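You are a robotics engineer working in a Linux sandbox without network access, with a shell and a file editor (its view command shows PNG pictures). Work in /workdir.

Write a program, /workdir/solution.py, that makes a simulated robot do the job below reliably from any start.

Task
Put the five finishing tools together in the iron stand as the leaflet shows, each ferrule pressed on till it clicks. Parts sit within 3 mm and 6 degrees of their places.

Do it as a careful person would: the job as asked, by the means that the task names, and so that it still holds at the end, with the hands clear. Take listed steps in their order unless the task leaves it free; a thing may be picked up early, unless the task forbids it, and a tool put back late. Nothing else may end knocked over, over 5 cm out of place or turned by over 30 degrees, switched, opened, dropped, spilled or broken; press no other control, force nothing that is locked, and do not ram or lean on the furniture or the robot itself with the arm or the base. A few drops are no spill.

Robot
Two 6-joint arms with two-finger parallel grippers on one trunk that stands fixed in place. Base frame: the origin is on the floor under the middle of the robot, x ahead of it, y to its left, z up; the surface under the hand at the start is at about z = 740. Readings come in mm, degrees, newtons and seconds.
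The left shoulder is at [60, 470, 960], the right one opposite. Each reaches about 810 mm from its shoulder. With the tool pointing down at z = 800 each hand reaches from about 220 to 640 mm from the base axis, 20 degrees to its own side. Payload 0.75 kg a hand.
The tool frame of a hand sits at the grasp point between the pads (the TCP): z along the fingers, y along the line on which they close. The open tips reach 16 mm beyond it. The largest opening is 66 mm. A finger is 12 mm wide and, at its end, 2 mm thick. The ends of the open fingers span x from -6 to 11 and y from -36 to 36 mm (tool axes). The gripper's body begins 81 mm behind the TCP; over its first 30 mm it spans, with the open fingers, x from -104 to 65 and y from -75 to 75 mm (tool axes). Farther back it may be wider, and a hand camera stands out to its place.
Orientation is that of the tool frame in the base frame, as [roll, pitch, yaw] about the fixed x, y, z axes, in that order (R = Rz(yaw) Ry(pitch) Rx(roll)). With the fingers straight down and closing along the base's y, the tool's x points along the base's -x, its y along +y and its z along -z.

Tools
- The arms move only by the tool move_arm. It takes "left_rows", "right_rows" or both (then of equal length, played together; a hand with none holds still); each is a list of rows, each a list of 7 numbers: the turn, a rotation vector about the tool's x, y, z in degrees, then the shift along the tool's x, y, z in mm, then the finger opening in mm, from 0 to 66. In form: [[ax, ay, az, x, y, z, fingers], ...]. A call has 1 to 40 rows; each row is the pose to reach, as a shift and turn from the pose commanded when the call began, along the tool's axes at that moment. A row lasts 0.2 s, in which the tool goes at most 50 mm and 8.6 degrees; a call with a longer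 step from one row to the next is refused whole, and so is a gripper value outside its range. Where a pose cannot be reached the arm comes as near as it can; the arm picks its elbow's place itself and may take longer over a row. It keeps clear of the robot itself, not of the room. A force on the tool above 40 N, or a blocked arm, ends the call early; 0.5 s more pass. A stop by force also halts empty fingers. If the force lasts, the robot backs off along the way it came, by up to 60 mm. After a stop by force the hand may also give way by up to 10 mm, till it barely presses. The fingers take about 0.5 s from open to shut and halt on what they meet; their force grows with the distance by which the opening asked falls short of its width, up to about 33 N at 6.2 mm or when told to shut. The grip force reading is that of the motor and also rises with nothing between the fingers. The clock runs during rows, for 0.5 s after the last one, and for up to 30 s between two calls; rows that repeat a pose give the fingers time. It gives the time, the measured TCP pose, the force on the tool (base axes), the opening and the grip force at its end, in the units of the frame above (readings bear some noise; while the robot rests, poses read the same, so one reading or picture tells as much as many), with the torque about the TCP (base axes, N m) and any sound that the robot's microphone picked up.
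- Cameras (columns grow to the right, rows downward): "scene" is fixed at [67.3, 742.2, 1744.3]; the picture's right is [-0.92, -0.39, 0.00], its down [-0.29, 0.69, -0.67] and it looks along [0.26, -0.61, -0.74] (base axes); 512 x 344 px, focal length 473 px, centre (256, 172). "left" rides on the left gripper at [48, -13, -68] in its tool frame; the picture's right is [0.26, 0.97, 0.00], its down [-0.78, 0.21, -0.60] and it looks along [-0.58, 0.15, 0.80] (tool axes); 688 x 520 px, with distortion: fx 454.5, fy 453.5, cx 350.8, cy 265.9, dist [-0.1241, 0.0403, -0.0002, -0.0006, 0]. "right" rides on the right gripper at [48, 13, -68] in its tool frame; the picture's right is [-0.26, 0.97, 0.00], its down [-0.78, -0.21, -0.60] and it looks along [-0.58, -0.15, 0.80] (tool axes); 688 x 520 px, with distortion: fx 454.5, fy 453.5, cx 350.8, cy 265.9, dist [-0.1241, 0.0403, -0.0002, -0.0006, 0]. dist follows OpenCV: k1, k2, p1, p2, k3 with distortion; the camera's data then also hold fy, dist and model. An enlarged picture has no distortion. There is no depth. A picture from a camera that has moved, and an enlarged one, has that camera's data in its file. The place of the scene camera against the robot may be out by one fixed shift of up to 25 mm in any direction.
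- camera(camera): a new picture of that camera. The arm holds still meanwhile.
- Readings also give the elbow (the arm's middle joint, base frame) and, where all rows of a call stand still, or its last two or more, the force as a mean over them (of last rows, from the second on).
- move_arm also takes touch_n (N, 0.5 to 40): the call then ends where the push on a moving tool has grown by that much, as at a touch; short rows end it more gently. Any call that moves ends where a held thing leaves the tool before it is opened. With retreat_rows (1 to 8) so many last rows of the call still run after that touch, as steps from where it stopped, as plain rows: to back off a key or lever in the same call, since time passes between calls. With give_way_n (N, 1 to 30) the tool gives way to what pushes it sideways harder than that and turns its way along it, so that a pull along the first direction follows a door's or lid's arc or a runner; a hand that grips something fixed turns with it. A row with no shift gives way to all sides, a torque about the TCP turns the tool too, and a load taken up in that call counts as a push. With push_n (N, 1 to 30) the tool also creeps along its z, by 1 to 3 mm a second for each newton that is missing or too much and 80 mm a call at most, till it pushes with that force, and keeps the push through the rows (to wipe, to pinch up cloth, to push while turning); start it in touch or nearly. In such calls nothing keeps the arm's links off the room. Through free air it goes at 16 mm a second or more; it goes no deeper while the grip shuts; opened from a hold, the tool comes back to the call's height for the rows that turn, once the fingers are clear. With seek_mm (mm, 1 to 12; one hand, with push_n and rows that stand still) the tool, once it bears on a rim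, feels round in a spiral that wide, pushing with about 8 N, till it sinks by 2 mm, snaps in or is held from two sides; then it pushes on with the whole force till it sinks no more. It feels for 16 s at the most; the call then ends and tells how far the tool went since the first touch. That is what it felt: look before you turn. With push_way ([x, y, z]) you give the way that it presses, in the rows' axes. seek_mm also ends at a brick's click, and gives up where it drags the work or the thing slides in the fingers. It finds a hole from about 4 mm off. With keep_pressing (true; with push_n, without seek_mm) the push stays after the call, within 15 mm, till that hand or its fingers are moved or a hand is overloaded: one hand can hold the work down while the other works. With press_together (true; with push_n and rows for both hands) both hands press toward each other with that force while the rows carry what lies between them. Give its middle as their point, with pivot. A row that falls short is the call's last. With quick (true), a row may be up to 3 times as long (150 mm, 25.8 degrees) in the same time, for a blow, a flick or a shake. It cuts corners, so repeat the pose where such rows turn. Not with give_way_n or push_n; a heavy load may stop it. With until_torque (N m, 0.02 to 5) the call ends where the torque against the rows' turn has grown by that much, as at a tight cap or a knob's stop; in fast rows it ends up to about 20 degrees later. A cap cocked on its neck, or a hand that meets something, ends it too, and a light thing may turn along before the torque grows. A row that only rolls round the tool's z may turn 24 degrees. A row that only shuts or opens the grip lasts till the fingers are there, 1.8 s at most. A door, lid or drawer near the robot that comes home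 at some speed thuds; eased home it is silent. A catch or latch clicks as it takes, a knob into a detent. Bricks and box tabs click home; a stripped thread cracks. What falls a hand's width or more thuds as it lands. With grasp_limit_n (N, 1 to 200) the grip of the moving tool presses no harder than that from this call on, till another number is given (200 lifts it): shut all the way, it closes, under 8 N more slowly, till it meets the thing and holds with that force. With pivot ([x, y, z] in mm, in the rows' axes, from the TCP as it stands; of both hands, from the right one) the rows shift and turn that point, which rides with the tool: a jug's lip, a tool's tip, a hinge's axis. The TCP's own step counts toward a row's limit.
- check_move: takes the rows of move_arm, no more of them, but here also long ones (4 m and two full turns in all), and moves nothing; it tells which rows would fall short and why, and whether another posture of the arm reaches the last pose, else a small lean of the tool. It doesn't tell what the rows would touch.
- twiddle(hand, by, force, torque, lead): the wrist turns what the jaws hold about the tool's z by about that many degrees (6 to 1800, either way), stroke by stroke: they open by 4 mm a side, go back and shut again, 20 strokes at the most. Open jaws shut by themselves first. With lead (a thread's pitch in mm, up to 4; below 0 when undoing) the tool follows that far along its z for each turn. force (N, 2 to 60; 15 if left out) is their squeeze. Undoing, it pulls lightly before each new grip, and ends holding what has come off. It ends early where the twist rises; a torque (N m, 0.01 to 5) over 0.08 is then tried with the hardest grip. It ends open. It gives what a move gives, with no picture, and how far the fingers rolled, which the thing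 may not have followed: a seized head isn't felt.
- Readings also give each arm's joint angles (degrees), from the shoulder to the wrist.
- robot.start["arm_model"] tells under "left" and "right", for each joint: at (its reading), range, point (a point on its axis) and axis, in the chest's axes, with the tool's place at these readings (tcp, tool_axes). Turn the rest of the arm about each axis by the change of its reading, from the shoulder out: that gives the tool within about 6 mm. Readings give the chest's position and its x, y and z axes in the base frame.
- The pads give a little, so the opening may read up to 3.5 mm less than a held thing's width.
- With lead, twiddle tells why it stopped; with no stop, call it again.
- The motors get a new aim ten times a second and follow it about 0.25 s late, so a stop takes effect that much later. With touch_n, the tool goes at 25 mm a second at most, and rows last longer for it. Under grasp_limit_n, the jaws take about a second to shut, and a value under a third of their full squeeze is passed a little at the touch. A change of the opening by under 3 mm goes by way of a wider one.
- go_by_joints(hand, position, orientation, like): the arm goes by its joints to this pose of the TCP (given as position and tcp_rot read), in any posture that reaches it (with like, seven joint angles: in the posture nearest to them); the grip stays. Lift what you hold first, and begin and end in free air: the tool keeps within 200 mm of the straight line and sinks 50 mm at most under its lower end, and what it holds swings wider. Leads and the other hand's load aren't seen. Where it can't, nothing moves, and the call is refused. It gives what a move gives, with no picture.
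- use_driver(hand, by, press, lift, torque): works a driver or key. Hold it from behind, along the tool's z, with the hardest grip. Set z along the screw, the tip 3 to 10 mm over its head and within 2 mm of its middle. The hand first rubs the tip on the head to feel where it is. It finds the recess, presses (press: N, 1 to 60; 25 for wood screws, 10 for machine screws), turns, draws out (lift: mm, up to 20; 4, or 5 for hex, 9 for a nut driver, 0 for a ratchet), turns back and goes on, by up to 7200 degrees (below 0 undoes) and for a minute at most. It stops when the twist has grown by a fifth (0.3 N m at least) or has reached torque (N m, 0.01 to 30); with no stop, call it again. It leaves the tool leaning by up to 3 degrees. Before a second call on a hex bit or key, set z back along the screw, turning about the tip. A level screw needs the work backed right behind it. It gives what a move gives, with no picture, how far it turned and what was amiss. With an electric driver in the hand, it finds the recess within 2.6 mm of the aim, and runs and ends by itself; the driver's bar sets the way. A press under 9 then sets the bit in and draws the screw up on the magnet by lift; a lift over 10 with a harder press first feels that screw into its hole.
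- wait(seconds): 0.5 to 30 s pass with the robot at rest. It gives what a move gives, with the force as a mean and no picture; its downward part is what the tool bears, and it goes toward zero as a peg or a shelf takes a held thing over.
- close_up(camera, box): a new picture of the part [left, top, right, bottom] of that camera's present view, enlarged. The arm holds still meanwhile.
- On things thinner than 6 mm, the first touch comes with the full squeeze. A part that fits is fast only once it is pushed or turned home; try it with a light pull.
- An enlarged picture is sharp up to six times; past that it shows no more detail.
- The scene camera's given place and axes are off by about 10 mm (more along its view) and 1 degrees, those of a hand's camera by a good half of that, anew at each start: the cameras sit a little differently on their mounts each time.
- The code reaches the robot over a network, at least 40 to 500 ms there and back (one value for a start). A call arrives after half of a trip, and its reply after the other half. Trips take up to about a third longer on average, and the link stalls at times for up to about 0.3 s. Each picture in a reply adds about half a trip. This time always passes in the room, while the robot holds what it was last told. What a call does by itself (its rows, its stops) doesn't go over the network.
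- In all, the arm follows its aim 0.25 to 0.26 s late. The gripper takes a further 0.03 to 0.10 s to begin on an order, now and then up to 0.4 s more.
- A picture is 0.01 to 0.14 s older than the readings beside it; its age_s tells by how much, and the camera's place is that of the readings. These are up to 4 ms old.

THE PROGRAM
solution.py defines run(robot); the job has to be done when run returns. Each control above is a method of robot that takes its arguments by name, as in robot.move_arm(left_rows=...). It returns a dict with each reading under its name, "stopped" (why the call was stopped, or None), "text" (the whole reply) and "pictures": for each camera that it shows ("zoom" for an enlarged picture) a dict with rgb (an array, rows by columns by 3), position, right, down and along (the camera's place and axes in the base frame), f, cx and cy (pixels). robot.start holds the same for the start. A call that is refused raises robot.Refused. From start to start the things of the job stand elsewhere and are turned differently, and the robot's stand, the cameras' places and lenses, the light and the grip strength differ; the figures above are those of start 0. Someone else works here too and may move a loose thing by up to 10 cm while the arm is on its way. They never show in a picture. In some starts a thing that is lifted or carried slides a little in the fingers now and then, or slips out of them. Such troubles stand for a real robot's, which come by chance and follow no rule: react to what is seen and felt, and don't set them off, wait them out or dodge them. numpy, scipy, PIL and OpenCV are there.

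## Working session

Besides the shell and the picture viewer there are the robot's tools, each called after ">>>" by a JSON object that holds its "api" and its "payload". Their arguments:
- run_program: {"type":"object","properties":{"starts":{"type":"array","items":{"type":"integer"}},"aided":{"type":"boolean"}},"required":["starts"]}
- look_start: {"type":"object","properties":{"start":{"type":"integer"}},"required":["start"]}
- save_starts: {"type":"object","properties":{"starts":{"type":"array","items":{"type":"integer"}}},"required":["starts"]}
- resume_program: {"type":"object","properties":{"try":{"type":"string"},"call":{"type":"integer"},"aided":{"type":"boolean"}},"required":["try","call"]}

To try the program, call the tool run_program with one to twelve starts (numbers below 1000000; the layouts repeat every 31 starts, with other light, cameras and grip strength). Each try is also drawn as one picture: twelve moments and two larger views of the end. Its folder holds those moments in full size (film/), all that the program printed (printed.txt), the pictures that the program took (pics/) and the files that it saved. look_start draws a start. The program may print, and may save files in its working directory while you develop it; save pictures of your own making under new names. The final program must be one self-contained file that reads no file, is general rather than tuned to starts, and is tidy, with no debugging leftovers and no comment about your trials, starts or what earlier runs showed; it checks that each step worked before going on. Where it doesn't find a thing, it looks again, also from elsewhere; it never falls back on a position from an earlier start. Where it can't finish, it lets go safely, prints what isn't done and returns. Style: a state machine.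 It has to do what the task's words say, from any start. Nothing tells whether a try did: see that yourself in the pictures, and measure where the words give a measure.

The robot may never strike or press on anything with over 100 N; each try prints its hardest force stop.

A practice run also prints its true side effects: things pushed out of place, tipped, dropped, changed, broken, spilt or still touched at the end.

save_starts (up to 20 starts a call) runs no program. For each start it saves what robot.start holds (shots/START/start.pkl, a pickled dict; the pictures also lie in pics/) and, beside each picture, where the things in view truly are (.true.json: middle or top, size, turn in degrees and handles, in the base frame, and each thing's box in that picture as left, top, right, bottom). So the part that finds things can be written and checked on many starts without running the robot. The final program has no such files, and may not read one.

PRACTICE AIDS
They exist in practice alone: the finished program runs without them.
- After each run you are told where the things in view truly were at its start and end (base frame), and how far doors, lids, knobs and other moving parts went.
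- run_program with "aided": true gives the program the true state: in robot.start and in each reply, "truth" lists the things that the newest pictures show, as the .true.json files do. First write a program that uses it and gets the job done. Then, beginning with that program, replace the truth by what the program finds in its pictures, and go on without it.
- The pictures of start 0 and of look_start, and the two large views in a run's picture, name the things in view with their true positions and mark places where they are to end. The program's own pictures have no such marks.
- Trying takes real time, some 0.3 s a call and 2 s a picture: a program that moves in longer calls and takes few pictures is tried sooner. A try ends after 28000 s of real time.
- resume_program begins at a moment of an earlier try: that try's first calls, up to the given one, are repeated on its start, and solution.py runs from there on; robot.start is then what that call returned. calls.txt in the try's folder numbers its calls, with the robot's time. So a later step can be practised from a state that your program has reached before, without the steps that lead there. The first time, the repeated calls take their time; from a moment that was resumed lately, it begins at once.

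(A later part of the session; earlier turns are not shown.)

```bash
cd /workdir && cat src/k_job.py
```

```text
# ---------------------------------------------------------------------------------------------------------------------
# The job, as a state machine: each state does its work and returns the next one
# ---------------------------------------------------------------------------------------------------------------------

# The leaflet's steps. A slot is a kind of part and the number of a socket.
STEPS = [[(HANDLE, k) for k in range(5)], [(FERRULE, k) for k in range(5)],
         *[[(HEADS[TOOLS[k][1]], k) for k in group] for group in ((0, 1, 2), (3, 4))]]
SLOTS = [slot for step in STEPS for slot in step]
SURVEY = [[(470, 70), (480, 230), (560, 130), (570, 320), (460, 410), (320, 380), (310, 220), (310, 60)],
          [(470, 40), (310, -30), (320, -210), (470, -210), (600, -230), (570, -60)]]
MOST_STATES, MOST_MISHAPS, MOST_SEARCHES, MOST_SHOVES, MOST_MENDS, MOST_REVIEWS = 700, 40, 3, 8, 5, 6


def slot_name(kind, k):
    return f"the {TOOLS[k][0]} tool's {kind.name}"


def suits(part, slot):
    return part.kind is slot[0] and (part.kind is not HANDLE or part.colour == COLOURS[slot[1]])


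class Job(Worker):
    def __init__(self, robot):
        super().__init__(robot)
        self.fitted = {}                            # the part in each slot that is filled
        self.mends = dict.fromkeys(SLOTS, 0)
        self.shots = []                             # the pictures that the chart is carved from
        self.reachable = set()                      # the parts that are known not to get out of reach
        self.part = self.pick = self.source = None  # the part at hand, its grasp and where it lay
        self.slot = self.turn = None                # where it is to go, and in which of the turns that look alike
        self.mishaps = self.searches = self.shoves = self.reviews = self.stand_doubts = 0

    def run(self):
        state = self.begin
        for _ in range(MOST_STATES):
            try:
                state = state()
            except (Mishap, self.robot.Refused):
                self.mishaps += 1
                state = self.recover if self.mishaps <= MOST_MISHAPS else None
            if state is None:
                break
        self.finish()

    # What belongs where

    def planned_place(self, kind, k):
        height = HANDLE.seat + (kind.seat if kind is not HANDLE else 0)
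        return self.world.stand.pose @ pose(None, (SOCKETS[k], 0, height))

    def bearers(self, kind, k):
        """The fitted parts under a slot, from the bottom up."""
        return [self.fitted[slot] for slot in SLOTS[:SLOTS.index((kind, k))] if slot[1] == k and slot in self.fitted]

    def place(self, kind, k):
        """Where a part belongs, given where the top of its bearer is."""
        T = self.planned_place(kind, k)
        for bearer in self.bearers(kind, k)[-1:]:
            T[:2, 3] = apply(bearer.pose, 2 * bearer.kind.shape.middle)[:2]
        return T

    def goal(self):
        return self.place(*self.slot) @ self.turn

    def loose(self):
        return [thing for thing in self.world.things if thing.loose]

    def candidates(self, slot):
        return sorted((part for part in self.loose() if suits(part, slot)), key=lambda part: not part.certain)

    def open_slots(self):
        return [slot for slot in SLOTS if slot not in self.fitted]

    def missing(self):
        slots = self.open_slots()
        ferrules = sum(kind is FERRULE for kind, _ in slots)
        return [slot for slot in slots
                if sum(part.certain for part in self.candidates(slot)) < (ferrules if slot[0] is FERRULE else 1)]

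    # Finding

    def begin(self):
        for hand in self.hands:
            hand.jump(PARKED)
        return self.survey

    def survey_view(self, thorough=False):
        shot = self.look(thorough)
        for head in [thing for thing in self.loose() if thing.kind.name in HEADS and thing.close_looks < 2 + thorough]:
            if head in self.world.things and shot.plainly_shows(head):
                self.study(head)
        return shot.shed()

    def survey(self):
        """Looks over the whole table with both hands, and charts it."""
        shots = []
        for hand, spots in zip(self.hands, SURVEY):
            self.use(hand)
            for spot in spots:
                q, cost = plan_view(hand, self.obstacles(), np.r_[spot, TABLE], 330, -UP)
                if np.isfinite(cost):
                    self.travel(q)
                    shots.append(self.survey_view())
        self.shots = shots
        self.world.draw_chart(shots)
        return self.find_stand

    def find_stand(self):
        """Makes sure of the stand and of the end at which its label is."""
        world = self.world
        for attempt in range(12):
            if world.stand_known:
                world.anchor()
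                return self.choose
            if world.stand:
                side = 1 if attempt % 2 else -1
                point = apply(world.stand.pose, [85 * side, 24 * side, 20])
                found = self.go_to_view(point, 260 + 10 * attempt, -UP - side * world.stand.pose[:3, 1])
            else:
                found = self.go_to_view(np.array([430 + 90 * (attempt % 2), 300 - 80 * (attempt // 2), TABLE]), 380)
            if found:
                self.look()
        return None

    def search_views(self):
        """Where to look for missing parts: at doubtful ones, round where one was last known to be, then all over."""
        kinds = [thing.kind for thing in self.world.things]
        for thing in self.loose():
            if not thing.certain or thing.kind.name in HEADS and kinds.count(thing.kind) > 1:
                yield thing.middle, 220, -UP
                yield thing.middle, 220, -UP - 0.7 * thing.pose[:3, 2] * [1, 1, 0] + [0.2, 0.2, 0]
        if self.hint is not None:
            for step in ((0, 0), (0, 110), (-110, 0), (0, -110), (90, 0)):
                yield np.r_[self.hint[:2] + step, TABLE], 280, -UP
        slant = 0.35 * rz(2.1 * self.searches)[0]
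        for spot in itertools.chain(*SURVEY):
            yield np.r_[spot, TABLE] - 90 * slant, 300, slant - UP

    def search(self):
        self.searches += 1
        shots = []
        for view in self.search_views():
            if self.missing() and self.go_to_view(*view):
                shots.append(self.survey_view(thorough=True))
        if not self.fitted:
            self.world.draw_chart(self.shots + shots)
        if not self.missing():
            self.searches = 0
        return self.choose

    # Choosing

    def best_pick(self, part, fits=NO_FIT, obstacles=None, least=0.5, count=3000):
        obstacles = obstacles or self.obstacles(part)
        if part.kind is FERRULE and part.pose[2, 2] < 0.5:      # either end of a lying one may become its top
            twins = [Thing(FERRULE, part.pose @ T) for T in (np.eye(4), pose(rx(np.pi), 2 * FERRULE.shape.middle))]
            part.local = min(twins, key=lambda twin: Pick(self.hands, obstacles, twin, fits, least, count).cost).pose
        return Pick(self.hands, obstacles, part, fits, least, count + self.mishaps)

    def fitting_costs(self, slot, obstacles):
        return [fitting_costs(hand, obstacles, slot[0], self.place(*slot)) for hand in self.hands]

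    def take(self, part, pick, slot=None):
        self.part, self.pick, self.slot = part, pick, slot if pick.width == part.kind.width else None
        return self.pick_up

    def choose(self):
        """Chooses the next part of the leaflet's present step, and the grasp for it."""
        world, slots = self.world, self.open_slots()
        if not slots:
            return self.review
        if not world.stand_known:
            return self.find_stand
        step = next([slot for slot in step if slot in slots] for step in STEPS if set(step) & set(slots))
        ready = [slot for slot in step if self.candidates(slot)]
        if self.missing() and self.searches < MOST_SEARCHES + 2 * (not ready):
            return self.search
        if not ready:
            return None
        state = self.fetch_early() if step[0][0] is HANDLE else None
        if state:
            return state
        options = []
        for slot in ready[:1] if step[0][0] is FERRULE else ready:
            fits = self.fitting_costs(slot, self.obstacles())
            for part in self.candidates(slot):
                pick = self.best_pick(part, fits)
                options.append((pick.cost + 1.5 * (pick.hand is not self.hand), part, pick, slot))
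                if options[-1][0] < 6:
                    return self.take(part, pick, slot)
        cost, part, pick, slot = min(options, key=lambda option: option[0])
        return self.take(part, pick, slot) if cost < 16 else self.work_free(part, slot)

    def fetch_early(self):
        """Takes up a part that will be out of reach once the tools stand in the way."""
        tools = [Thing(kind, self.planned_place(kind, k)) for kind, k in STEPS[0] + STEPS[2]]
        for part in self.loose():
            if part.kind is not HANDLE and part.certain and part not in self.reachable:
                stays = [thing for thing in self.world.things if thing.kind is not HANDLE and thing is not part]
                later = Obstacles(stays + tools[:5 if part.kind is FERRULE else 8], self.world.chart)
                if part.relays < 2 and self.best_pick(part, obstacles=later).cost > 15 + 4 * part.relays:
                    state = self.work_free(part, None)
                    if state:
                        return state
                self.reachable.add(part)
        return None

    def work_free(self, part, slot):
        """Takes up a part that is hard to get at, or first a neighbour that is in the way, or pushes it aside."""
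        pick = self.best_pick(part, count=15000)
        if pick.cost > 18:
            for other in sorted(self.loose(), key=lambda other: norm(other.middle - part.middle))[1:4]:
                without = self.best_pick(part, obstacles=self.obstacles(part, other), count=6000)
                if other.relays < 3 and without.cost < pick.cost - 4 and self.best_pick(other).hand:
                    return self.take(other, self.best_pick(other))
        for least in (-1, -2.5, -5):
            if not pick.hand:
                pick = self.best_pick(part, least=least, count=15000)
            if least == -1 and pick.cost > 27 + 4 * part.relays and self.shoves < MOST_SHOVES:
                shove = Shove(self.hands, self.obstacles(part), part, 30000 + self.shoves)
                if shove.cost < min(pick.cost, 30):
                    self.part, self.pick, self.slot = part, shove, None
                    return self.shove
        return self.take(part, pick, slot) if pick.hand else None

    # Handling

    def pick_up(self):
        self.turn = None
        self.source = self.grip(self.part, self.pick)
        self.rise(8, 35)
        return self.weigh_up

    def shove(self):
        self.shoves, self.searches = self.shoves + 1, 0
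        self.push_aside(self.part, self.pick)
        self.look()
        return self.choose

    def weigh_up(self):
        """Sees how the part lies in the hand, and whether it can be fitted so."""
        part = self.part
        if part.kind.name in HEADS:
            self.study(part)
        else:
            self.look()
        return self.fit if self.choose_turn() < 7 + 5 * part.relays else self.relay

    def choose_turn(self):
        """Chooses in which of its like turns the held part is best fitted, and tells the cost of that."""
        part = self.part
        if not self.slot or not suits(part, self.slot):
            return np.inf
        turns = alike(part.kind, np.eye(4))
        tools = self.place(*self.slot) @ turns @ inv(part.local)
        costs = gripping_cost(self.hand, self.obstacles(), tools, part.kind.width, 0.0)
        self.turn = turns[costs.argmin()]
        return costs.min() + max(blindness(self.hand, part.kind, inv(part.local)) - 2.5, 0)

    def relay(self):
        """Sets the part down where it can be taken up better, unless it can be fitted as well straight away."""
        part, now = self.part, self.obstacles()
        things = [thing for thing in self.world.things if not thing.holder]
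        later = Obstacles(things + [Thing(HANDLE, self.planned_place(*slot)) for slot in STEPS[0]], self.world.chart)
        slot = next(slot for slot in self.open_slots() + SLOTS if suits(part, slot))
        cost, rest = plan_relay(self.hands, self.hand, now, later, part.kind, inv(part.local),
                                self.fitting_costs(slot, now))
        if self.choose_turn() < cost + 3:
            return self.fit
        part.relays, self.turn = part.relays + 1, None
        self.set_down(self.source if rest is None else rest)
        self.look()
        return self.choose

    def fit(self):
        """Carries the part over its place and enters it."""
        part = self.part
        self.travel(self.hand.joints(shifted(self.goal(), (part.kind.depth + 20) * UP) @ inv(part.local)))
        if not (self.look().fits.get(self.world.stand) or self.fitted or self.stand_doubts > 1):
            return self.doubt_stand
        self.enter(self.goal)
        return self.seat

    def doubt_stand(self):
        """Puts the part back, and looks whether the empty stand is still where it was."""
        stand = self.world.stand
        self.stand_doubts, self.turn = self.stand_doubts + 1, None
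        self.set_down(self.source)
        if self.go_to_view(stand.middle, 330) and not self.look().fits.get(stand):
            self.world.forget(stand)
        return self.choose

    def depth(self):
        """How deep the held part is in its place, or over it; minus infinity where it is elsewhere."""
        off = None if self.turn is None else (self.part.pose - self.goal())[:3, 3]
        return self.part.kind.depth - off[2] if off is not None and norm(off[:2]) < 6 else -np.inf

    def seat(self):
        self.push_home(self.goal)
        if self.depth() < self.part.kind.safe_depth and not self.part.clicked:
            raise Mishap("the part sticks")
        return self.release

    def release(self):
        """Leaves the part in its place. All but a ferrule sink home by their own weight."""
        part, goal, left = self.part, self.goal(), self.part.kind.depth - self.depth()
        T = pose(turn_onto(part.pose[:3, 2], goal[:3, 2]) @ part.pose[:3, :3], goal[:3, 3])
        proud = part.kind is FERRULE and not part.clicked
        self.fitted[self.slot], self.turn = part, None
        self.let_go(shifted(T, proud * np.clip(left, 0, 10) * UP), 6 if proud or left > 2.5 else 1.5, fitted=True)
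        return self.check

    # Checking

    def fault(self, slot):
        """What is amiss with a fitted part, if anything."""
        part = self.fitted[slot]
        off = inv(self.planned_place(*slot)) @ part.pose
        if norm(off[:2, 3]) > 5 or off[2, 2] < 0.98 or off[2, 3] > part.kind.depth - 1:
            return "out"
        if not part.clicked if part.kind is FERRULE else off[2, 3] > 3:
            return "high"
        if part.kind.fold and abs(wrap(heading(off[:2, 0]), 2 * np.pi / part.kind.fold)) > 3 * DEG:
            return "turned"
        return None

    def check(self):
        """Looks whether the part sits as it should."""
        slot = self.slot
        part = self.fitted[slot]
        seen = self.look().fits.get(part)
        if part.kind is not HANDLE:
            seen = self.look_closely(part.middle, 40).fits.get(part) or seen
        for side in (-0.6, 0.6, 0):
            if not seen and self.go_to_view(part.middle, 200, side * self.world.stand.pose[:3, 1] - UP):
                seen = self.look().fits.get(part) or self.look_closely(part.middle, 45).fits.get(part)
        fault = self.fault(slot) if seen else "out"
        if fault == "out":
            self.hint = part.middle
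            self.world.forget(self.fitted.pop(slot))
        elif fault and self.mends[slot] < MOST_MENDS:
            return self.mend
        return self.choose

    def mend(self):
        """Takes a fitted part again where it sits, to push it home or to turn it right."""
        slot = self.slot
        part = self.part = self.fitted[slot]
        self.mends[slot] += 1
        places = alike(part.kind, self.place(*slot))
        goal = places[np.trace(inv(part.pose) @ places, axis1=1, axis2=2).argmax()]
        obstacles, grasps = self.obstacles(part, *self.bearers(*slot)), part.kind.grasps.reshape(-1, 4, 4)
        costs = np.array([sum(gripping_cost(hand, obstacles, T @ grasps, part.kind.width, 0) for T in (part.pose, goal))
                          + blindness(hand, part.kind, grasps) + part.kind.fouling.ravel() for hand in self.hands])
        costs += aversion(part, part.pose @ grasps)
        if not np.isfinite(costs.min()):
            return self.choose
        which, best = np.unravel_index(costs.argmin(), costs.shape)
        self.grip(part, SimpleNamespace(hand=self.hands[which], grasp=grasps[best], width=part.kind.width))
        del self.fitted[slot]
        self.turn = inv(self.place(*slot)) @ goal
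        self.look_closely(part.middle, 36)
        lifted = shifted(self.goal(), UP * max(part.kind.depth - self.depth(), 1.5))
        if part.kind.fold:
            self.steer(lifted @ inv(part.local), part.local[:3, 3], np.diag(1 / tolerance(1.2, 1.5, 2, 1)), 6)
        return self.seat

    def review(self):
        """Looks over all five tools once more."""
        self.reviews += 1
        for slot in SLOTS[-5:]:
            head = self.fitted[slot]
            if self.go_to_view(head.middle, 200):
                self.look()
                self.look_closely(head.middle, 40)
            if (head.misses > 1 or self.fault(slot)) and self.mends[slot] < MOST_MENDS and self.reviews < MOST_REVIEWS:
                self.slot = slot
                return self.check
        return None

    # When things go wrong

    def recover(self):
        """Gets clear after a mishap and takes stock."""
        hand, part, world = self.hand, self.hand.load, self.world
        if part and self.depth() > (-25 if hand.slipped else part.kind.safe_depth):
            return self.release
        if hand.slipped:
            self.hint, hand.load = part.middle, None
            world.forget(part)
        elif part:
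            part.troubles += 1
            self.rise(8, 35)
            self.slot = self.slot if part.troubles % 2 else None
            return self.weigh_up
        if hand.opening < 10:
            self.verify(hand.set_fingers(30))
        self.back_off()
        self.look()
        for thing in self.loose():
            if thing.misses > 1:
                world.forget(thing)
        return self.check if self.slot in self.fitted else self.choose if self.shots else self.survey

    def finish(self):
        """Lets go of whatever is held, takes the hands clear and tells what is not done."""
        for _ in range(3):
            try:
                if self.hand.load and self.depth() > self.part.kind.safe_depth:
                    self.release()
                elif self.hand.load and not self.hand.slipped:
                    self.set_down(self.source)
                self.hand.load = None
                self.travel(PARKED)
                break
            except (Mishap, self.robot.Refused):
                continue
        undone = [slot_name(*slot) for slot in SLOTS if slot not in self.fitted or self.fault(slot)]
        if undone:
            print("Not done:", ", ".join(undone))


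def run(robot):
    Job(robot).run()
```

```bash
cd /workdir && cat src/j_skill.py
```

```text
# ---------------------------------------------------------------------------------------------------------------------
# Skills: looking, travelling, picking up, setting down and fitting, with one hand at a time
# ---------------------------------------------------------------------------------------------------------------------

class Mishap(Exception):
    """Something went otherwise than planned, so the job takes stock anew."""


ROUGH, FAIR = tolerance(2, 2.5, 3, 4), tolerance(0.9, 0.8, 1.8, 2.5)
HOVER, DIP, MOST_DIPS = 2.9, 4.2, 12        # a part is lined up so high over a mouth, then aimed so deep below it


def excess(error):
    """The largest share of a weighted miss: aside, in height, in tilt or in turn."""
    return max(norm(error[:2]), abs(error[2]), norm(error[3:5]), abs(error[5]))


def squared(kind, tool, T):
    """The pose that a part at T takes when the fingers shut on it: centred between them, and square to them."""
    local = inv(tool) @ T
    axis = local[:3, 2]
    grip = local[:3, 3] + axis * np.clip((PINCH - local[:3, 3]) @ axis, 0, 2 * kind.shape.middle[2])
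    return tool @ pose(turn_onto(axis, unit(axis * [1, 0, 1])), grip * [1, 0, 1]) @ pose(None, -grip) @ local


def likeliest_spot(misses, capture):
    """How far aside of its believed place a mouth is best sought, given the spots at which dips have missed it."""
    spots = np.dstack(np.meshgrid(*[np.linspace(-3, 3, 31) * capture] * 2))
    chance = (1 + (norm(spots) / (0.8 * capture)) ** 2) ** -2.5
    for miss in misses:
        chance *= 1 - 0.7 * np.exp(-(norm(spots - miss) / capture) ** 4)
    return np.r_[spots.reshape(-1, 2)[cv2.GaussianBlur(chance, (0, 0), 4).argmax()], 0]


class Worker:
    def __init__(self, robot):
        self.robot = robot
        self.world = World(robot)
        self.hands = self.world.hands
        self.hand = self.hands[0]
        self.hint = None            # where something was last known to be before it went missing

    def obstacles(self, *without):
        return Obstacles([thing for thing in self.world.things if not thing.holder and thing not in without],
                         self.world.chart)

    # Looking

    def look(self, thorough=False):
        side = self.hand.side
        shot = self.world.digest(self.hand, self.robot.camera(camera=side)["pictures"][side])
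        self.world.discover(shot, thorough)
        return shot

    def look_closely(self, point, radius):
        """Takes an enlarged picture of so many mm round a point, as far as that is in view."""
        hand, lens = self.hand, self.hand.lens
        point = apply(inv(hand.camera()), point)
        half = np.clip(radius * lens.focal[0] / max(point[2], 40) / lens.size[1], 0.09, 0.4) * lens.size
        middle = np.clip(lens.project(point), half, lens.size - half)
        box = np.rint([*middle - half, *middle + half]).astype(int).tolist()
        return self.world.digest(hand, self.robot.close_up(camera=hand.side, box=box)["pictures"]["zoom"])

    def study(self, head):
        """Looks closely at a head to tell its motif. Tells whether it is still taken to be what it was."""
        kind = head.kind
        shot = self.look_closely(head.middle, 36)
        if head in self.world.things:
            self.world.identify(shot, head)
        return head in self.world.things and head.kind is kind

    def go_to_view(self, point, distance, toward=-UP):
        """Brings the camera of the handier hand to where it sees a point. Tells whether one could."""
        obstacles = self.obstacles()
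        views = [(*plan_view(hand, obstacles, point, distance, unit(toward)), hand) for hand in self.hands]
        q, cost, hand = min(views, key=lambda view: view[1] + 1.0 * (view[2] is not self.hand))
        if np.isfinite(cost):
            self.use(hand)
            self.travel(q, OPEN)
        return np.isfinite(cost)

    # Moving

    def verify(self, done):
        """Raises a mishap where a move was stopped or the load is gone."""
        hand = self.hand
        if not done:
            hand.regain(10 * (hand.tool()[2, :3] if hand.load else -UP))
            raise Mishap("the move was stopped")
        if hand.slipped:
            raise Mishap("the part slipped out")

    def use(self, hand):
        if hand is not self.hand:
            self.travel(PARKED)
            self.hand = hand

    def travel(self, q, opening=None):
        hand = self.hand
        balls = gripper_balls(max(hand.width, opening or 0))
        if hand.load:
            balls = np.r_[balls, load_balls(hand.load.kind, hand.load.local)]
        path = plan_path(hand, self.obstacles(), q, balls) if within_limits(q) else None
        if path is None:
            raise Mishap("there is no way")
        legs = [[via] for via, before in zip(path, [hand.q, *path]) if norm(via - before) > 1e-6]
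        if opening is not None and len(legs) > 1 and opening != hand.opening:
            self.verify(hand.follow(legs[:1]))
            legs = legs[1:]
        hand.opening = hand.opening if opening is None else opening
        self.verify(hand.follow(legs))

    def glide(self, tool):
        """Goes straight to a tool pose near by."""
        start = self.hand.tool()
        path = self.hand.joints(np.array([nudged(start, gap(start, tool) * share) for share in (1 / 3, 2 / 3, 1)]))
        if not within_limits(path, -2 * DEG).all():
            raise Mishap("that is out of reach")
        self.verify(self.hand.follow([path], 12))

    def miss(self, tool, point):
        """The nudge about a point (tool frame) that would bring the tool to a pose."""
        return gap(self.hand.tool() @ pose(None, point), tool @ pose(None, point))

    def steer(self, tool, point, weights, tries):
        """Nudges the tool till its weighted miss of a pose is small."""
        hand, distances = self.hand, []
        for _ in range(tries):
            error = weights @ self.miss(tool, point)
            if excess(error) < 1:
                return
            distances.append(norm(self.miss(tool, point)[:3]))
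            if len(distances) > 2 and distances[-1] > max(5.5, 0.7 * distances[-3]):
                hand.trim = np.zeros(6)
                raise Mishap("the hand is held up")
            self.verify(hand.nudge(cheapest_change(weights @ hand.motion(apply(hand.tool(), point)), error)))

    def approach(self, tool, point, way, stations, tolerances=ROUGH):
        """Closes in on a tool pose along a direction, making good the miss at each of some distances short of it."""
        for left in stations:
            via = shifted(tool, -way * left)
            if norm(self.miss(via, point)[:3]) > 7:
                self.glide(via)
            self.steer(via, point, np.diag(1 / (ROUGH if left else tolerances)), 4 if left else 10)

    def back_off(self):
        start = self.hand.tool()
        for distance in (7, 20, BACK_OFF):
            if within_limits(self.hand.joints(backed(start, distance))):
                self.glide(backed(start, distance))

    def rise(self, *heights):
        start = self.hand.tool()
        for height in heights:
            if within_limits(self.hand.joints(shifted(start, height * UP))):
                self.glide(shifted(start, height * UP))

    # Picking up and setting down

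    def room_at(self, tool, obstacles, opening):
        """The room that is left at a tool pose and on the way to it."""
        way = np.array([backed(tool, distance) for distance in (0, 10, 22, 37)])
        return obstacles.room(way, gripper_balls(opening)).min()

    def widest(self, tool, part, narrowest):
        """As wide an opening as leaves room."""
        obstacles, lowest = self.obstacles(part), headroom(tool, gripper_balls(0)) - 1
        for opening in narrowest + np.array([12, 8, 4]):
            if self.room_at(tool, obstacles, opening) > 3 and headroom(tool, gripper_balls(opening)) > lowest:
                return opening
        return narrowest

    def confirm(self, part, grasp, planned):
        """Looks whether a part is still where its grasp was planned."""
        self.hint = part.middle
        if not (self.look().fits.get(part) or self.look_closely(part.middle, 45).fits.get(part)):
            part.misses += 1
            raise Mishap("the part is not to be seen")
        drift = gap(planned, part.pose @ grasp)
        if norm(drift[:3]) > 5 or norm(drift[3:]) > 7 * DEG:
            part.failed_grips = part.failed_grips[:-1]
            raise Mishap("the part has moved")

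    def grip(self, part, pick):
        """Goes to a part, makes sure that it is still there and shuts the fingers on it. Tells where it was."""
        self.use(pick.hand)
        hand, kind, planned = self.hand, part.kind, part.pose @ pick.grasp
        part.failed_grips.append(planned)
        opening = self.widest(planned, part, pick.width + 6 + 14 * abs(pick.grasp[2, 1]))
        room = self.room_at(planned, self.obstacles(part), opening)
        self.travel(hand.joints(backed(planned, BACK_OFF)), opening)
        self.confirm(part, pick.grasp, planned)
        if kind.name in HEADS and part.loose and not self.study(part):
            raise Mishap("it is another head")
        clear = np.clip(22 - apply(inv(pick.grasp), kind.shape.corners)[:, 2].min(), 8, BACK_OFF)
        self.approach(part.pose @ pick.grasp, PINCH, planned[:3, 2], [clear])
        self.confirm(part, pick.grasp, planned)
        tool = part.pose @ pick.grasp
        if self.room_at(tool, self.obstacles(part), opening) < min(room, 0) - 4:
            raise Mishap("something is in the way")
        tool = shifted(tool, UP * max(0, 0.3 - headroom(tool, gripper_balls(pick.width))))
        stations = [left for left in (18, 5) if left < clear - 4] + [0]
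        self.approach(tool, PINCH, tool[:3, 2], stations, kind.grip_tolerance)
        self.verify(hand.set_fingers(0))
        if abs(hand.width + 1.5 - pick.width) > min(3.5, 0.4 * pick.width):
            self.verify(hand.set_fingers(opening))
            raise Mishap("the fingers missed the part")
        hand.load, source = part, part.pose
        self.world.put(part, squared(kind, hand.tool(), source), 1.5, holder=hand)
        return source

    def push_aside(self, part, shove):
        """Slides a part over the table with the shut fingers."""
        self.use(shove.hand)
        hand, planned = self.hand, part.pose @ shove.grasp
        self.travel(hand.joints(backed(planned, BACK_OFF)), 30)
        self.confirm(part, shove.grasp, planned)
        start = part.pose @ shove.grasp
        self.verify(hand.set_fingers(1))
        self.approach(start, PINCH, start[:3, 2], [25, 8, 0], FAIR)
        self.hint = apply(shove.result, part.kind.shape.middle)
        self.world.forget(part)
        self.approach(shifted(start, shove.stroke), PINCH, unit(shove.stroke), np.arange(0, norm(shove.stroke), 6)[::-1])
        self.glide(shifted(hand.tool(), 4 * (UP - unit(shove.stroke))))
        self.back_off()
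        self.verify(hand.set_fingers(30))

    def let_go(self, T, give, fitted=False):
        hand, part = self.hand, self.hand.load
        opening = self.widest(hand.tool(), part, hand.width + 7.5)
        hand.load = None
        self.world.put(part, T, give, fitted=fitted)
        self.hint = part.middle
        self.verify(hand.set_fingers(opening))
        self.back_off()

    def set_down(self, rest):
        """Lowers the held part onto the table till it goes no farther, and lets go of it."""
        hand, part = self.hand, self.hand.load
        tool = lambda: rest @ inv(part.local)
        off = lambda: part.middle - apply(rest, part.kind.shape.middle)
        self.travel(hand.joints(shifted(tool(), 22 * UP)))
        self.look()
        low = min(headroom(tool(), gripper_balls(hand.width)), 0)
        self.approach(shifted(tool(), -low * UP), apply(part.local, part.kind.shape.middle), -UP, (8, 2.5))
        for _ in range(3):
            if off()[2] + low < -0.5 or self.press(tool(), off()[2] + low + 1.5, FAIR) < 0.5:
                break
        self.let_go(shifted(rest, off() * [1, 1, 0]), 2.5)

    def press(self, tool, step, tolerances):
        """Pushes the held part down by a step, on the upright line through a tool pose. Tells how far it went."""
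        hand, part = self.hand, self.hand.load
        before = part.pose[2, 3]
        error = self.miss(tool, part.local[:3, 3])
        error[2] = -step
        J = hand.motion(part.pose[:3, 3])
        self.verify(hand.nudge(cheapest_change(J / tolerances[:, None], error / tolerances), False))
        return before - part.pose[2, 3]

    # Fitting

    def look_at_joint(self, mouth):
        """Looks how the held part stands to the mouth that it is to enter."""
        part = self.hand.load
        radius = 22 if part.kind is FERRULE else 40
        if part.kind is HANDLE or not self.look_closely(mouth[:3, 3] + 0.3 * radius * UP, radius).fits.get(part):
            self.look()
        if part.misses > 2:
            raise Mishap("the held part is not to be seen")

    def enter(self, place):
        """Lines the held part up just over its place and dips it, time and again, till it goes in."""
        hand, part = self.hand, self.hand.load
        kind = part.kind
        tolerances = tolerance(0.22 + 0.44 * kind.capture, 1.9, 2, 2.5 if kind.fold else 15)
        mouth = lambda: place() @ pose(None, kind.depth * UP)
        tool = lambda shift: shifted(mouth(), shift) @ inv(part.local)
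        off = lambda: (part.pose - mouth())[:3, 3]
        self.approach(tool(0 * UP), part.local[:3, 3], -UP, [11])
        if kind is FERRULE:
            self.look_at_joint(mouth())
        self.approach(tool(0 * UP), part.local[:3, 3], -UP, [5])
        misses = []
        for _ in range(MOST_DIPS):
            self.look_at_joint(mouth())
            aside = likeliest_spot(misses, kind.capture)
            dip = hand.motion(part.pose[:3, 3])[:3, 1]          # the shoulder alone dips the most steadily
            weights = np.diag(1 / tolerances)
            weights[:2, 2] = -dip[:2] / dip[2] / tolerances[:2]
            self.steer(tool(aside + dip / dip[2] * HOVER), part.local[:3, 3], weights, 10)
            self.verify(hand.nudge(np.eye(6)[1] * -(off()[2] + DIP) / dip[2], False))
            spot = off()[:2]
            if off()[2] > -2 and (norm(spot - aside[:2]) < 1.3 * kind.capture or abs(off()[2]) > 1):
                self.press(tool(np.r_[spot, 0]), 3.5, tolerances / [1, 1, 2, 1, 1, 1])
            if off()[2] < -2:
                return
            misses.append(spot)
            self.verify(hand.nudge(np.eye(6)[1] * (HOVER + 0.5 - off()[2]) / dip[2], False))
        raise Mishap("the part does not go in")

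    def push_home(self, place):
        """Pushes the held part down till it sits, and a ferrule till it has clicked."""
        hand, part = self.hand, self.hand.load
        tolerances = tolerance(0.6, 0.8, 1.2, 0.8 if part.kind.fold else 8)
        left = lambda: (part.pose - place())[2, 3]
        extra, clicks = 0.0, hand.clicks
        for _ in range(16):
            went = self.press(place() @ inv(part.local), np.clip(left() + 2.5, 2.5, 5) + extra, tolerances)
            part.clicked |= hand.clicks > clicks
            extra += 2 * (went < 0.7)
            sits = part.clicked if part.kind is FERRULE else left() < 2 and went < 0.7
            if sits or extra > 8 or left() < -3:
                break
        self.verify(hand.nudge(np.zeros(6), False))
        part.clicked |= hand.clicks > clicks
```

```bash
cd /workdir && cat src/i_plan.py
```

```text
# ---------------------------------------------------------------------------------------------------------------------
# Planning: free room, postures, grasps and paths
# ---------------------------------------------------------------------------------------------------------------------

PARKED = np.array([0, -15, 105, 0, 90, 0]) * DEG
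BACK_OFF = 55.0
RELAY_COST = 8.0
NO_FIT = np.full((2, 12, 2, len(HEADINGS)), np.inf)


def cell_of(spots):
    cells = np.clip((spots - MAP_CORNER + 0.5).astype(int), 0, np.array(MAP_SIZE) - 1)
    return cells[..., 0] * MAP_SIZE[1] + cells[..., 1]


class Obstacles:
    """The table, the leaning leaflets behind it and everything on it, as upright prisms."""

    def __init__(self, things, chart):
        self.wall = chart.wall
        heights = np.zeros(MAP_SIZE, np.uint8)
        pieces = [apply(thing.pose, piece) for thing in things for piece in thing.kind.shape.pieces]
        for piece in sorted(pieces, key=lambda piece: piece[:, 2].max()):
            outline = cv2.convexHull(np.round((piece[:, :2] - MAP_CORNER)[:, ::-1] * 8).astype(np.int32))
            top = LEVELS[np.searchsorted(LEVELS[:-1], piece[:, 2].max() - TABLE - 0.7)]
            cv2.fillConvexPoly(heights, outline, int(top), cv2.LINE_8, 3)
        heights = np.maximum(heights, chart.clutter)
        self.levels = np.intersect1d(LEVELS, np.flatnonzero(np.bincount(heights.ravel()))).astype(np.float32)
        self.gaps = np.zeros((heights.size, len(self.levels)), np.uint8)
        for k, top in enumerate(self.levels):
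            distance = cv2.distanceTransform((heights < top).view(np.uint8), cv2.DIST_L2, 5)
            self.gaps[:, k] = np.minimum(distance * 3, 255).ravel()

    def distance(self, points):
        height = points[..., 2] - TABLE
        result = 0.97 * self.wall.ravel()[cell_of(points[..., :2] - height[..., None] * [0.24, 0])].astype(float)
        low = height < self.levels.max(initial=-100) + 80
        if low.any():
            aside = self.gaps[cell_of(points[low][:, :2])] / np.float32(3)
            above = height[low][:, None].astype(np.float32) - self.levels
            outside = np.sqrt((aside ** 2 + np.maximum(above, 0) ** 2).min(1))
            inside = np.where(aside == 0, above, 0).min(1)
            result[low] = np.minimum(result[low], np.where(inside < 0, inside, outside))
        return result

    def room(self, tools, balls):
        """How much room is left round balls (x, y, z, radius) that ride with the tool, at each tool pose."""
        return (self.distance(apply(tools, balls[:, :3])) - balls[:, 3]).min(-1)


def headroom(tools, balls):
    """The same for the table."""
    return (tools[..., 2, :3] @ balls[:, :3].T + tools[..., 2, 3:] - balls[:, 3]).min(-1) - TABLE


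def load_balls(kind, local):
    """Balls that enclose a part held at a pose in the tool's frame."""
    corners = kind.shape.corners
    points = corners[np.unique(np.round(corners / 4), axis=0, return_index=True)[1]]
    middle = np.linspace(corners[:, 2].min(), corners[:, 2].max(), 9)[1:-1]
    radius = kind.width / 2
    return np.r_[np.c_[apply(local, points), np.zeros(len(points))],
                 np.c_[apply(local, middle[:, None] * UP), np.full(len(middle), radius)]]


def strain(q):
    """The cost of postures near a joint's limit, near full stretch or near a straight wrist."""
    inside = np.minimum(q - LOWEST, HIGHEST - q) / DEG
    cost = (np.maximum(0, 1 - inside / [15, 7, 30, 25, 25, 15]) ** 2).sum(-1) * 3 + 0.15 * abs(q[..., 3])
    return np.where((inside > 2).all(-1), cost, np.inf)


def backed(tools, distance):
    return tools @ pose(None, (0, 0, -distance))


def reach_cost(hand, obstacles, tools, opening, least):
    """The cost of bringing the fingers to each tool pose: posture and room, there and on the way in."""
    low = headroom(tools, gripper_balls(max(opening - 7, 0)))
    cost = np.where(low > -1.3, strain(hand.joints(tools)) + 2 * np.exp(-np.maximum(low, -2) / 1.2), np.inf)
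    able = np.isfinite(cost)
    others = [strain(hand.joints(T)) for T in (backed(tools[able], BACK_OFF), shifted(tools[able], 35 * UP))]
    cost[able] += 0.2 * sum(others)
    room = np.full(cost.shape, np.inf)
    balls = gripper_balls(opening)
    for distance in (0, 10, 22, 37, BACK_OFF):
        able = np.isfinite(cost) & (room > least)
        room[able] = np.minimum(room[able], obstacles.room(backed(tools[able], distance), balls) + 0.01 * distance)
    return np.where(room > least, cost + 6 * np.exp(-np.maximum(room, least) / 1.5), np.inf)


def gripping_cost(hand, obstacles, tools, width, least):
    """The same for gripping, with fingers that do not point upward; closing out of level costs extra."""
    able = (tools[..., 2, 2] < 0.15) & (abs(tools[..., 2, 1]) < 0.72)
    cost = np.full(able.shape, np.inf)
    cost[able] = reach_cost(hand, obstacles, tools[able], width + 6, least) + 10 * tools[able][:, 2, 1] ** 2
    return cost


def alike(kind, T):
    """The poses that look like T, turned about the part's axis."""
    return T @ spin(2, HEADINGS[::len(HEADINGS) // kind.fold if kind.fold else 1])


def blindness(hand, kind, grasps):
    """The cost of a camera that misses the part's lower end, or looks across its axis and so must judge distance."""
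    cameras = grasps @ hand.mount
    sight = unit(apply(grasps, PINCH) - cameras[..., :3, 3])
    unseen = ~hand.lens.inside(hand.lens.project(inv(cameras)[..., :3, 3]), -30)
    return 12.0 * unseen + (kind is not HANDLE) * 2.5 * (1 - sight[..., 2] ** 2)


def fitting_costs(hand, obstacles, kind, goal):
    """The cost of fitting a part with each of its listed grasps, at the best of the turns that look alike."""
    cost = gripping_cost(hand, obstacles, goal @ kind.grasps, kind.width, 0.5) + blindness(hand, kind, kind.grasps)
    step = len(HEADINGS) // kind.fold if kind.fold else 1
    return np.min([np.roll(cost, k, -1) for k in range(0, len(HEADINGS), step)], axis=0) + kind.fouling


def aversion(part, tools):
    """The cost of tool poses that are turned much like those at which a part could not be taken."""
    return sum(4 * np.exp(6 * (np.trace(inv(failed) @ tools, axis1=1, axis2=2) - 4)) for failed in part.failed_grips)


class Pick:
    """The best of many random grasps of a part, counting what it then costs to fit it or to set it down again."""

    def __init__(self, hands, obstacles, part, fits=NO_FIT, least=0.5, count=3000):
        self.cost, self.hand = np.inf, None
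        relay_cost = RELAY_COST + 4 * part.relays
        for hand, fit in zip(hands, fits):
            self.search(hand, obstacles, part, part.kind, fit, relay_cost, least, count)
        for hand, fit in zip(hands, NO_FIT):
            if part.kind.name in HEADS and self.cost > relay_cost + 6:
                self.search(hand, obstacles, part, TANGS[part.kind.name], fit, relay_cost + 5, least, count)

    def search(self, hand, obstacles, part, kind, fit, relay_cost, least, count):
        T, chance = part.pose, np.random.default_rng(count)
        radial = heading(T[:3, 3] - hand.base[:3, 3])
        tilt, side = chance.uniform(0, 1.25, count), chance.normal(radial, 0.8, count)
        way = (spin(2, side) @ spin(1, np.pi - tilt))[:, :3, 2] @ T[:3, :3]
        lean, around = np.arccos(-way[:, 2]), np.arctan2(way[:, 1], way[:, 0])
        flip = chance.integers(0, 2, count)
        cant = chance.choice([0, 0, 0.3, 0.7], count) * chance.uniform(-1, 1, count)
        grasps = kind.grasp(lean, flip * np.pi + cant, around)
        askew = abs(grasps[:, 2, 1])
        able = (lean > kind.lean_range[0]) & (lean < kind.lean_range[1]) & (askew < kind.most_askew)
        row = abs(lean[:, None] - kind.leans).argmin(1)
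        onward = fit[row, flip, np.round(around / HEADINGS[1]).astype(int)] + 25 * abs(cant)
        onward[abs(lean - kind.leans[row]) > 4 * DEG] = np.inf
        onward = np.minimum(onward, relay_cost + 3 * abs(lean - kind.natural_lean)) + 10 * askew
        onward += aversion(part, T @ grasps)
        for low, high in ((-1, 0.01), (0.01, 0.25), (0.25, 1)):
            some = np.flatnonzero(able & (askew > low) & (askew <= high) & (onward < self.cost))
            width = kind.width + 14 * max(low, 0)
            costs = gripping_cost(hand, obstacles, T @ grasps[some], width, least) + onward[some]
            for cost, k in sorted(zip(costs, some)):
                if cost < self.cost and not kind.fouls(kind.grasp(lean[k], flip[k] * np.pi, around[k])):
                    self.cost, self.hand, self.grasp, self.width = cost, hand, grasps[k], kind.width


class Shove:
    """The best of many random strokes of the shut fingers over the table that push a part to where it can be taken."""

    STEP, LONGEST, LIFT = 2.0, 80, 2.5

    def __init__(self, hands, obstacles, part, count=30000):
        self.cost, self.hand = np.inf, None
        outcomes = {}
        for hand in hands:
            for cost, tool, stroke, T in self.strokes(hand, obstacles, part, count):
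                key = (*np.round(apply(T, 30 * UP)[:2] / 8), round(heading((T @ inv(part.pose))[:2, 0]) / 0.25))
                cost -= 0.15 * min(obstacles.distance(apply(T, part.kind.grip * UP)[None])[0] - 45, 0)
                outcomes[key] = min(outcomes.get(key, (np.inf,)), (cost, hand, tool, stroke, T), key=lambda way: way[0])
        for cost, hand, tool, stroke, T in sorted(outcomes.values(), key=lambda way: way[0])[:200]:
            if cost + RELAY_COST < self.cost:
                cost += min(Pick(hands, obstacles, Thing(part.kind, T), least=1.5, count=2000).cost,
                            35 - 0.05 * norm(stroke))
                if cost < self.cost:
                    self.cost, self.hand, self.stroke, self.result = cost, hand, stroke, T
                    self.grasp = inv(part.pose) @ tool

    def starts(self, hand, obstacles, part, body, count):
        """Tool poses just over the table beside a part, with their costs."""
        chance = np.random.default_rng(count)
        side = chance.normal(heading(part.middle - hand.base[:3, 3]), 0.7, count)
        tools = spin(2, side) @ spin(1, np.pi - chance.uniform(0, 1.1, count)) @ spin(2, chance.uniform(-3, 3, count))
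        aside = chance.uniform(-1, 1, (count, 3)) * (part.kind.shape.radius + 15)
        tools[:, :3, 3] = part.middle + aside - tools[:, :3, :3] @ PINCH
        tools[:, 2, 3] += self.LIFT - headroom(tools, gripper_balls(0))
        tools = tools[abs(self.contact(tools, part.pose, body)[0] + 7) < 4.5]
        for distance in (8, 18):
            tools = tools[self.contact(backed(tools, distance), part.pose, body)[0] < -2.5]
        costs = reach_cost(hand, obstacles, tools, 0, 1.0)
        chosen = np.flatnonzero(np.isfinite(costs))[:500]
        return tools[chosen], costs[chosen]

    def strokes(self, hand, obstacles, part, count):
        """Feasible strokes: the cost of each, the tool's pose at its start, its shift, and the part's pose after it."""
        body = load_balls(part.kind, np.eye(4))
        tools, costs = (np.repeat(each, 20, 0) for each in self.starts(hand, obstacles, part, body, count))
        ways = np.tile(level(circle(1, 20), 0), (len(tools) // 20, 1))
        poses = np.tile(part.pose, (len(tools), 1, 1))
        able = np.flatnonzero((self.contact(tools, poses, body)[1] * ways).sum(1) > 0)
        tight = min(obstacles.room(part.pose, body), 0) - 3
        for length in np.arange(1, self.LONGEST / self.STEP + 1) * self.STEP:
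            now = spin(2, np.zeros(len(able)), ways[able] * length) @ tools[able]
            depth, normal, point = self.contact(now, poses[able], body)
            poses[able] = self.pushed(poses[able], part.kind, np.maximum(depth, 0), normal, point, ways[able])
            fine = np.where(depth > 0, abs(normal[:, 2]) < 0.75, (depth > -1) | (length < 18))
            fine &= (obstacles.room(now, gripper_balls(0)) > 1) & (obstacles.room(poses[able], body) > tight)
            fine &= np.isfinite(strain(hand.joints(now)))
            for k in able[fine & (depth > 0)] if length % 6 == 0 else ():
                yield 0.2 * costs[k] + 0.02 * length, tools[k], ways[k] * length, poses[k].copy()
            able = able[fine]

    @staticmethod
    def contact(tools, poses, body):
        """How deep the shut fingers reach into a part's balls, and the normal and the place of that touch."""
        centres = apply(inv(tools) @ poses, body[:, :3])
        beyond = centres @ SHUT_FINGERS[:, :3].T + SHUT_FINGERS[:, 3]
        depths = body[:, 3] - np.where(beyond.max(-1) > 0, norm(np.maximum(beyond, 0)), beyond.max(-1))
        rows, deepest = np.arange(len(tools)), depths.argmax(1)
        normals = unit(np.exp(np.minimum(beyond[rows, deepest], 20) / 1.5) @ SHUT_FINGERS[:, :3])
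        points = centres[rows, deepest] - normals * body[deepest, 3:]
        turned = lambda vectors: np.einsum("nij,nj->ni", tools[:, :3, :3], vectors)
        return depths[rows, deepest], turned(normals), turned(points) + tools[:, :3, 3]

    @staticmethod
    def pushed(poses, kind, depths, normals, points, ways):
        """How parts slide and turn on the table as fingers that hardly slip push them out of their way."""
        pivots = apply(poses, kind.shape.middle * (1.4 if kind.name in HEADS else 1))
        along = unit(unit(normals * [1, 1, 0]) + ways)
        moves = along * (depths / np.maximum((along * normals).sum(1), 0.5))[:, None]
        levers = np.cross(UP, points - pivots) / (0.7 * kind.shape.radius)
        turns = (levers * moves).sum(1) / (1 + norm(levers) ** 2)
        shifts = moves - levers * turns[:, None]
        return spin(2, turns / (0.7 * kind.shape.radius), pivots + shifts) @ spin(2, 0 * turns, -pivots) @ poses


def cheapest(cost, count):
    """A mask of the few lowest finite costs."""
    return np.isfinite(cost) & (cost <= np.partition(cost.ravel(), count - 1)[count - 1])


def free_spots(obstacles, count):
    """Places on the table, within reach of the hands, with room round them."""
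    spots = np.array([(x, y) for x in range(260, 500, 15) for y in range(-240, 300, 15)], float)
    room = obstacles.gaps[cell_of(spots), 0] / 3
    score = np.minimum(room, 60) - 0.03 * abs(spots[:, 1]) - 0.02 * abs(spots[:, 0] - 350)
    for _ in range(count):
        spot = spots[score.argmax()]
        if score.max() > 20:
            yield spot
        score[norm(spots - spot) < 70] = 0


def resting_costs(hand, obstacles, kind, rests, grasps):
    """The cost of each grasp at each pose on the table, for each of the turns that look alike."""
    turns = alike(kind, np.eye(4))
    tools = rests[:, None, None] @ turns[:, None] @ grasps
    skew = abs(tools[..., 2, 1]) + (tools[..., 2, 2] > -0.2)
    able = skew < skew.min(1, keepdims=True) + 0.1
    able[:, np.arange(len(turns)) % 3 > 0] &= len(turns) < len(HEADINGS) or kind.name in HEADS
    cost = np.full(able.shape, np.inf)
    cost[able] = gripping_cost(hand, obstacles, tools[able], kind.width, 1.0)
    return cost


def plan_relay(hands, hand, now, later, kind, grasp, fits):
    """Where to set a held part down, so that a hand can fit it later: the cost, and the part's pose."""
    head = kind.name in HEADS
    rests = np.array([spin(2, turn, (*spot, 0)) @ rest for spot in free_spots(now, 8)
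                      for rest in kind.rests[:-1] for turn in (HEADINGS[::3] if head else [0])]).reshape(-1, 4, 4)
    down = resting_costs(hand, now, kind, rests, grasp[None])[..., 0]
    able = np.isfinite(down.min(1))
    if not able.any():
        return np.inf, None
    rests, down = rests[able], down[able]
    tools = kind.rests[0] @ alike(kind, np.eye(4))[:, None, None, None] @ kind.grasps
    skew = (abs(tools[..., 2, 1]) + (tools[..., 2, 2] > -0.2)).min(0)
    distinct = np.arange(len(HEADINGS)) < len(HEADINGS) // (kind.fold or len(HEADINGS))
    onward = np.full(len(rests), 20.0)
    for other, fit in zip(hands, fits):
        chosen = cheapest(np.where(distinct, fit + 10 * skew ** 2, np.inf), 6)
        cost = resting_costs(other, later, kind, rests, kind.grasps[chosen]).min(1) + fit[chosen]
        onward = np.minimum(onward, cost.min(1, initial=np.inf))
    best = (down.min(1) + onward).argmin()
    return down[best].min() + onward[best], alike(kind, rests[best])[down[best].argmin()]


def plan_view(hand, obstacles, point, distance, toward):
    """A posture from which the camera sees a point between the fingers, about along a direction; and its cost."""
    tilt, side, roll = np.meshgrid(np.arange(-32, 81, 8) * DEG, np.arange(-75, 76, 25) * DEG, np.arange(-2, 3) * 0.7)
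    radial = heading(point - hand.base[:3, 3])
    tools = (spin(2, radial + side, point) @ spin(1, np.pi - tilt) @ spin(2, roll)).reshape(-1, 4, 4)
    eye = hand.mount[:3, 3]
    sight = unit(np.array([6, 0, 28]) - eye)
    tools = tools @ pose(None, -eye - distance * sight)
    q = hand.joints(tools)
    cost = 0.2 * strain(q) + 8 * (1 - tools[:, :3, :3] @ sight @ toward) + 0.1 * norm(q - hand.q)
    able = np.isfinite(cost)
    balls = gripper_balls(OPEN)
    room = np.minimum(obstacles.room(tools[able], balls), headroom(tools[able], balls))
    cost[able] += np.where(room > 15, 0, np.inf)
    best = np.where(np.isfinite(cost), cost, np.inf).argmin()
    return q[best], cost[best] if np.isfinite(cost[best]) else np.inf


def plan_path(hand, obstacles, goal, balls):
    """Joint waypoints to a posture, as low as leaves room; near its ends the path may be as tight as they are."""
    def room(q):
        tools = hand.frames(q)[-1]
        return np.minimum(obstacles.room(tools, balls), headroom(tools, balls)), tools[..., :3, 3]

    ends = np.array([hand.q, goal])
    end_room, end_points = room(ends)

    def shortfall(a, b):
        left, points = room(np.linspace(a, b, int(abs(b - a) @ [55, 55, 40, 20, 20, 10]) + 3))
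        wanted = (end_room - 2 + 0.12 * norm(points[:, None] - end_points)).min(1, initial=14)
        return max((wanted - left).max(), 0)

    def raised(q):
        T = hand.tool(q)
        inward = unit((hand.base - T)[:3, 3] * [1, 1, 0])
        steps = [(30, 0), (60, 0), (95, 0), (95, 50), (135, 0), (135, 60), (190, 60), (190, 140)]
        vias = [(up + back / 2, hand.joints(shifted(T, up * UP + back * inward))) for up, back in steps]
        return [(0, q, 0)] + [(cost, via, shortfall(q, via)) for cost, via in vias if within_limits(via)]

    pairs = sorted(itertools.product(raised(hand.q), raised(goal)), key=lambda pair: pair[0][0] + pair[1][0])
    best = (np.inf, None)
    for detour in (0, 0.3, 0.6, 1):
        for (_, a, short_a), (_, b, short_b) in pairs[::-4 if detour else 1]:
            if max(short_a, short_b) < best[0]:
                middle = (a + b) / 2
                middle[1:5] += detour * (PARKED - middle)[1:5]
                path = [a, middle, b] if detour else [a, b]
                short = max(short_a, short_b, *map(shortfall, path, path[1:]))
                best = min(best, (short, [*path, goal]), key=lambda option: option[0])
                if short == 0:
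                    return best[1]
    return best[1] if best[0] < 10 else None
```

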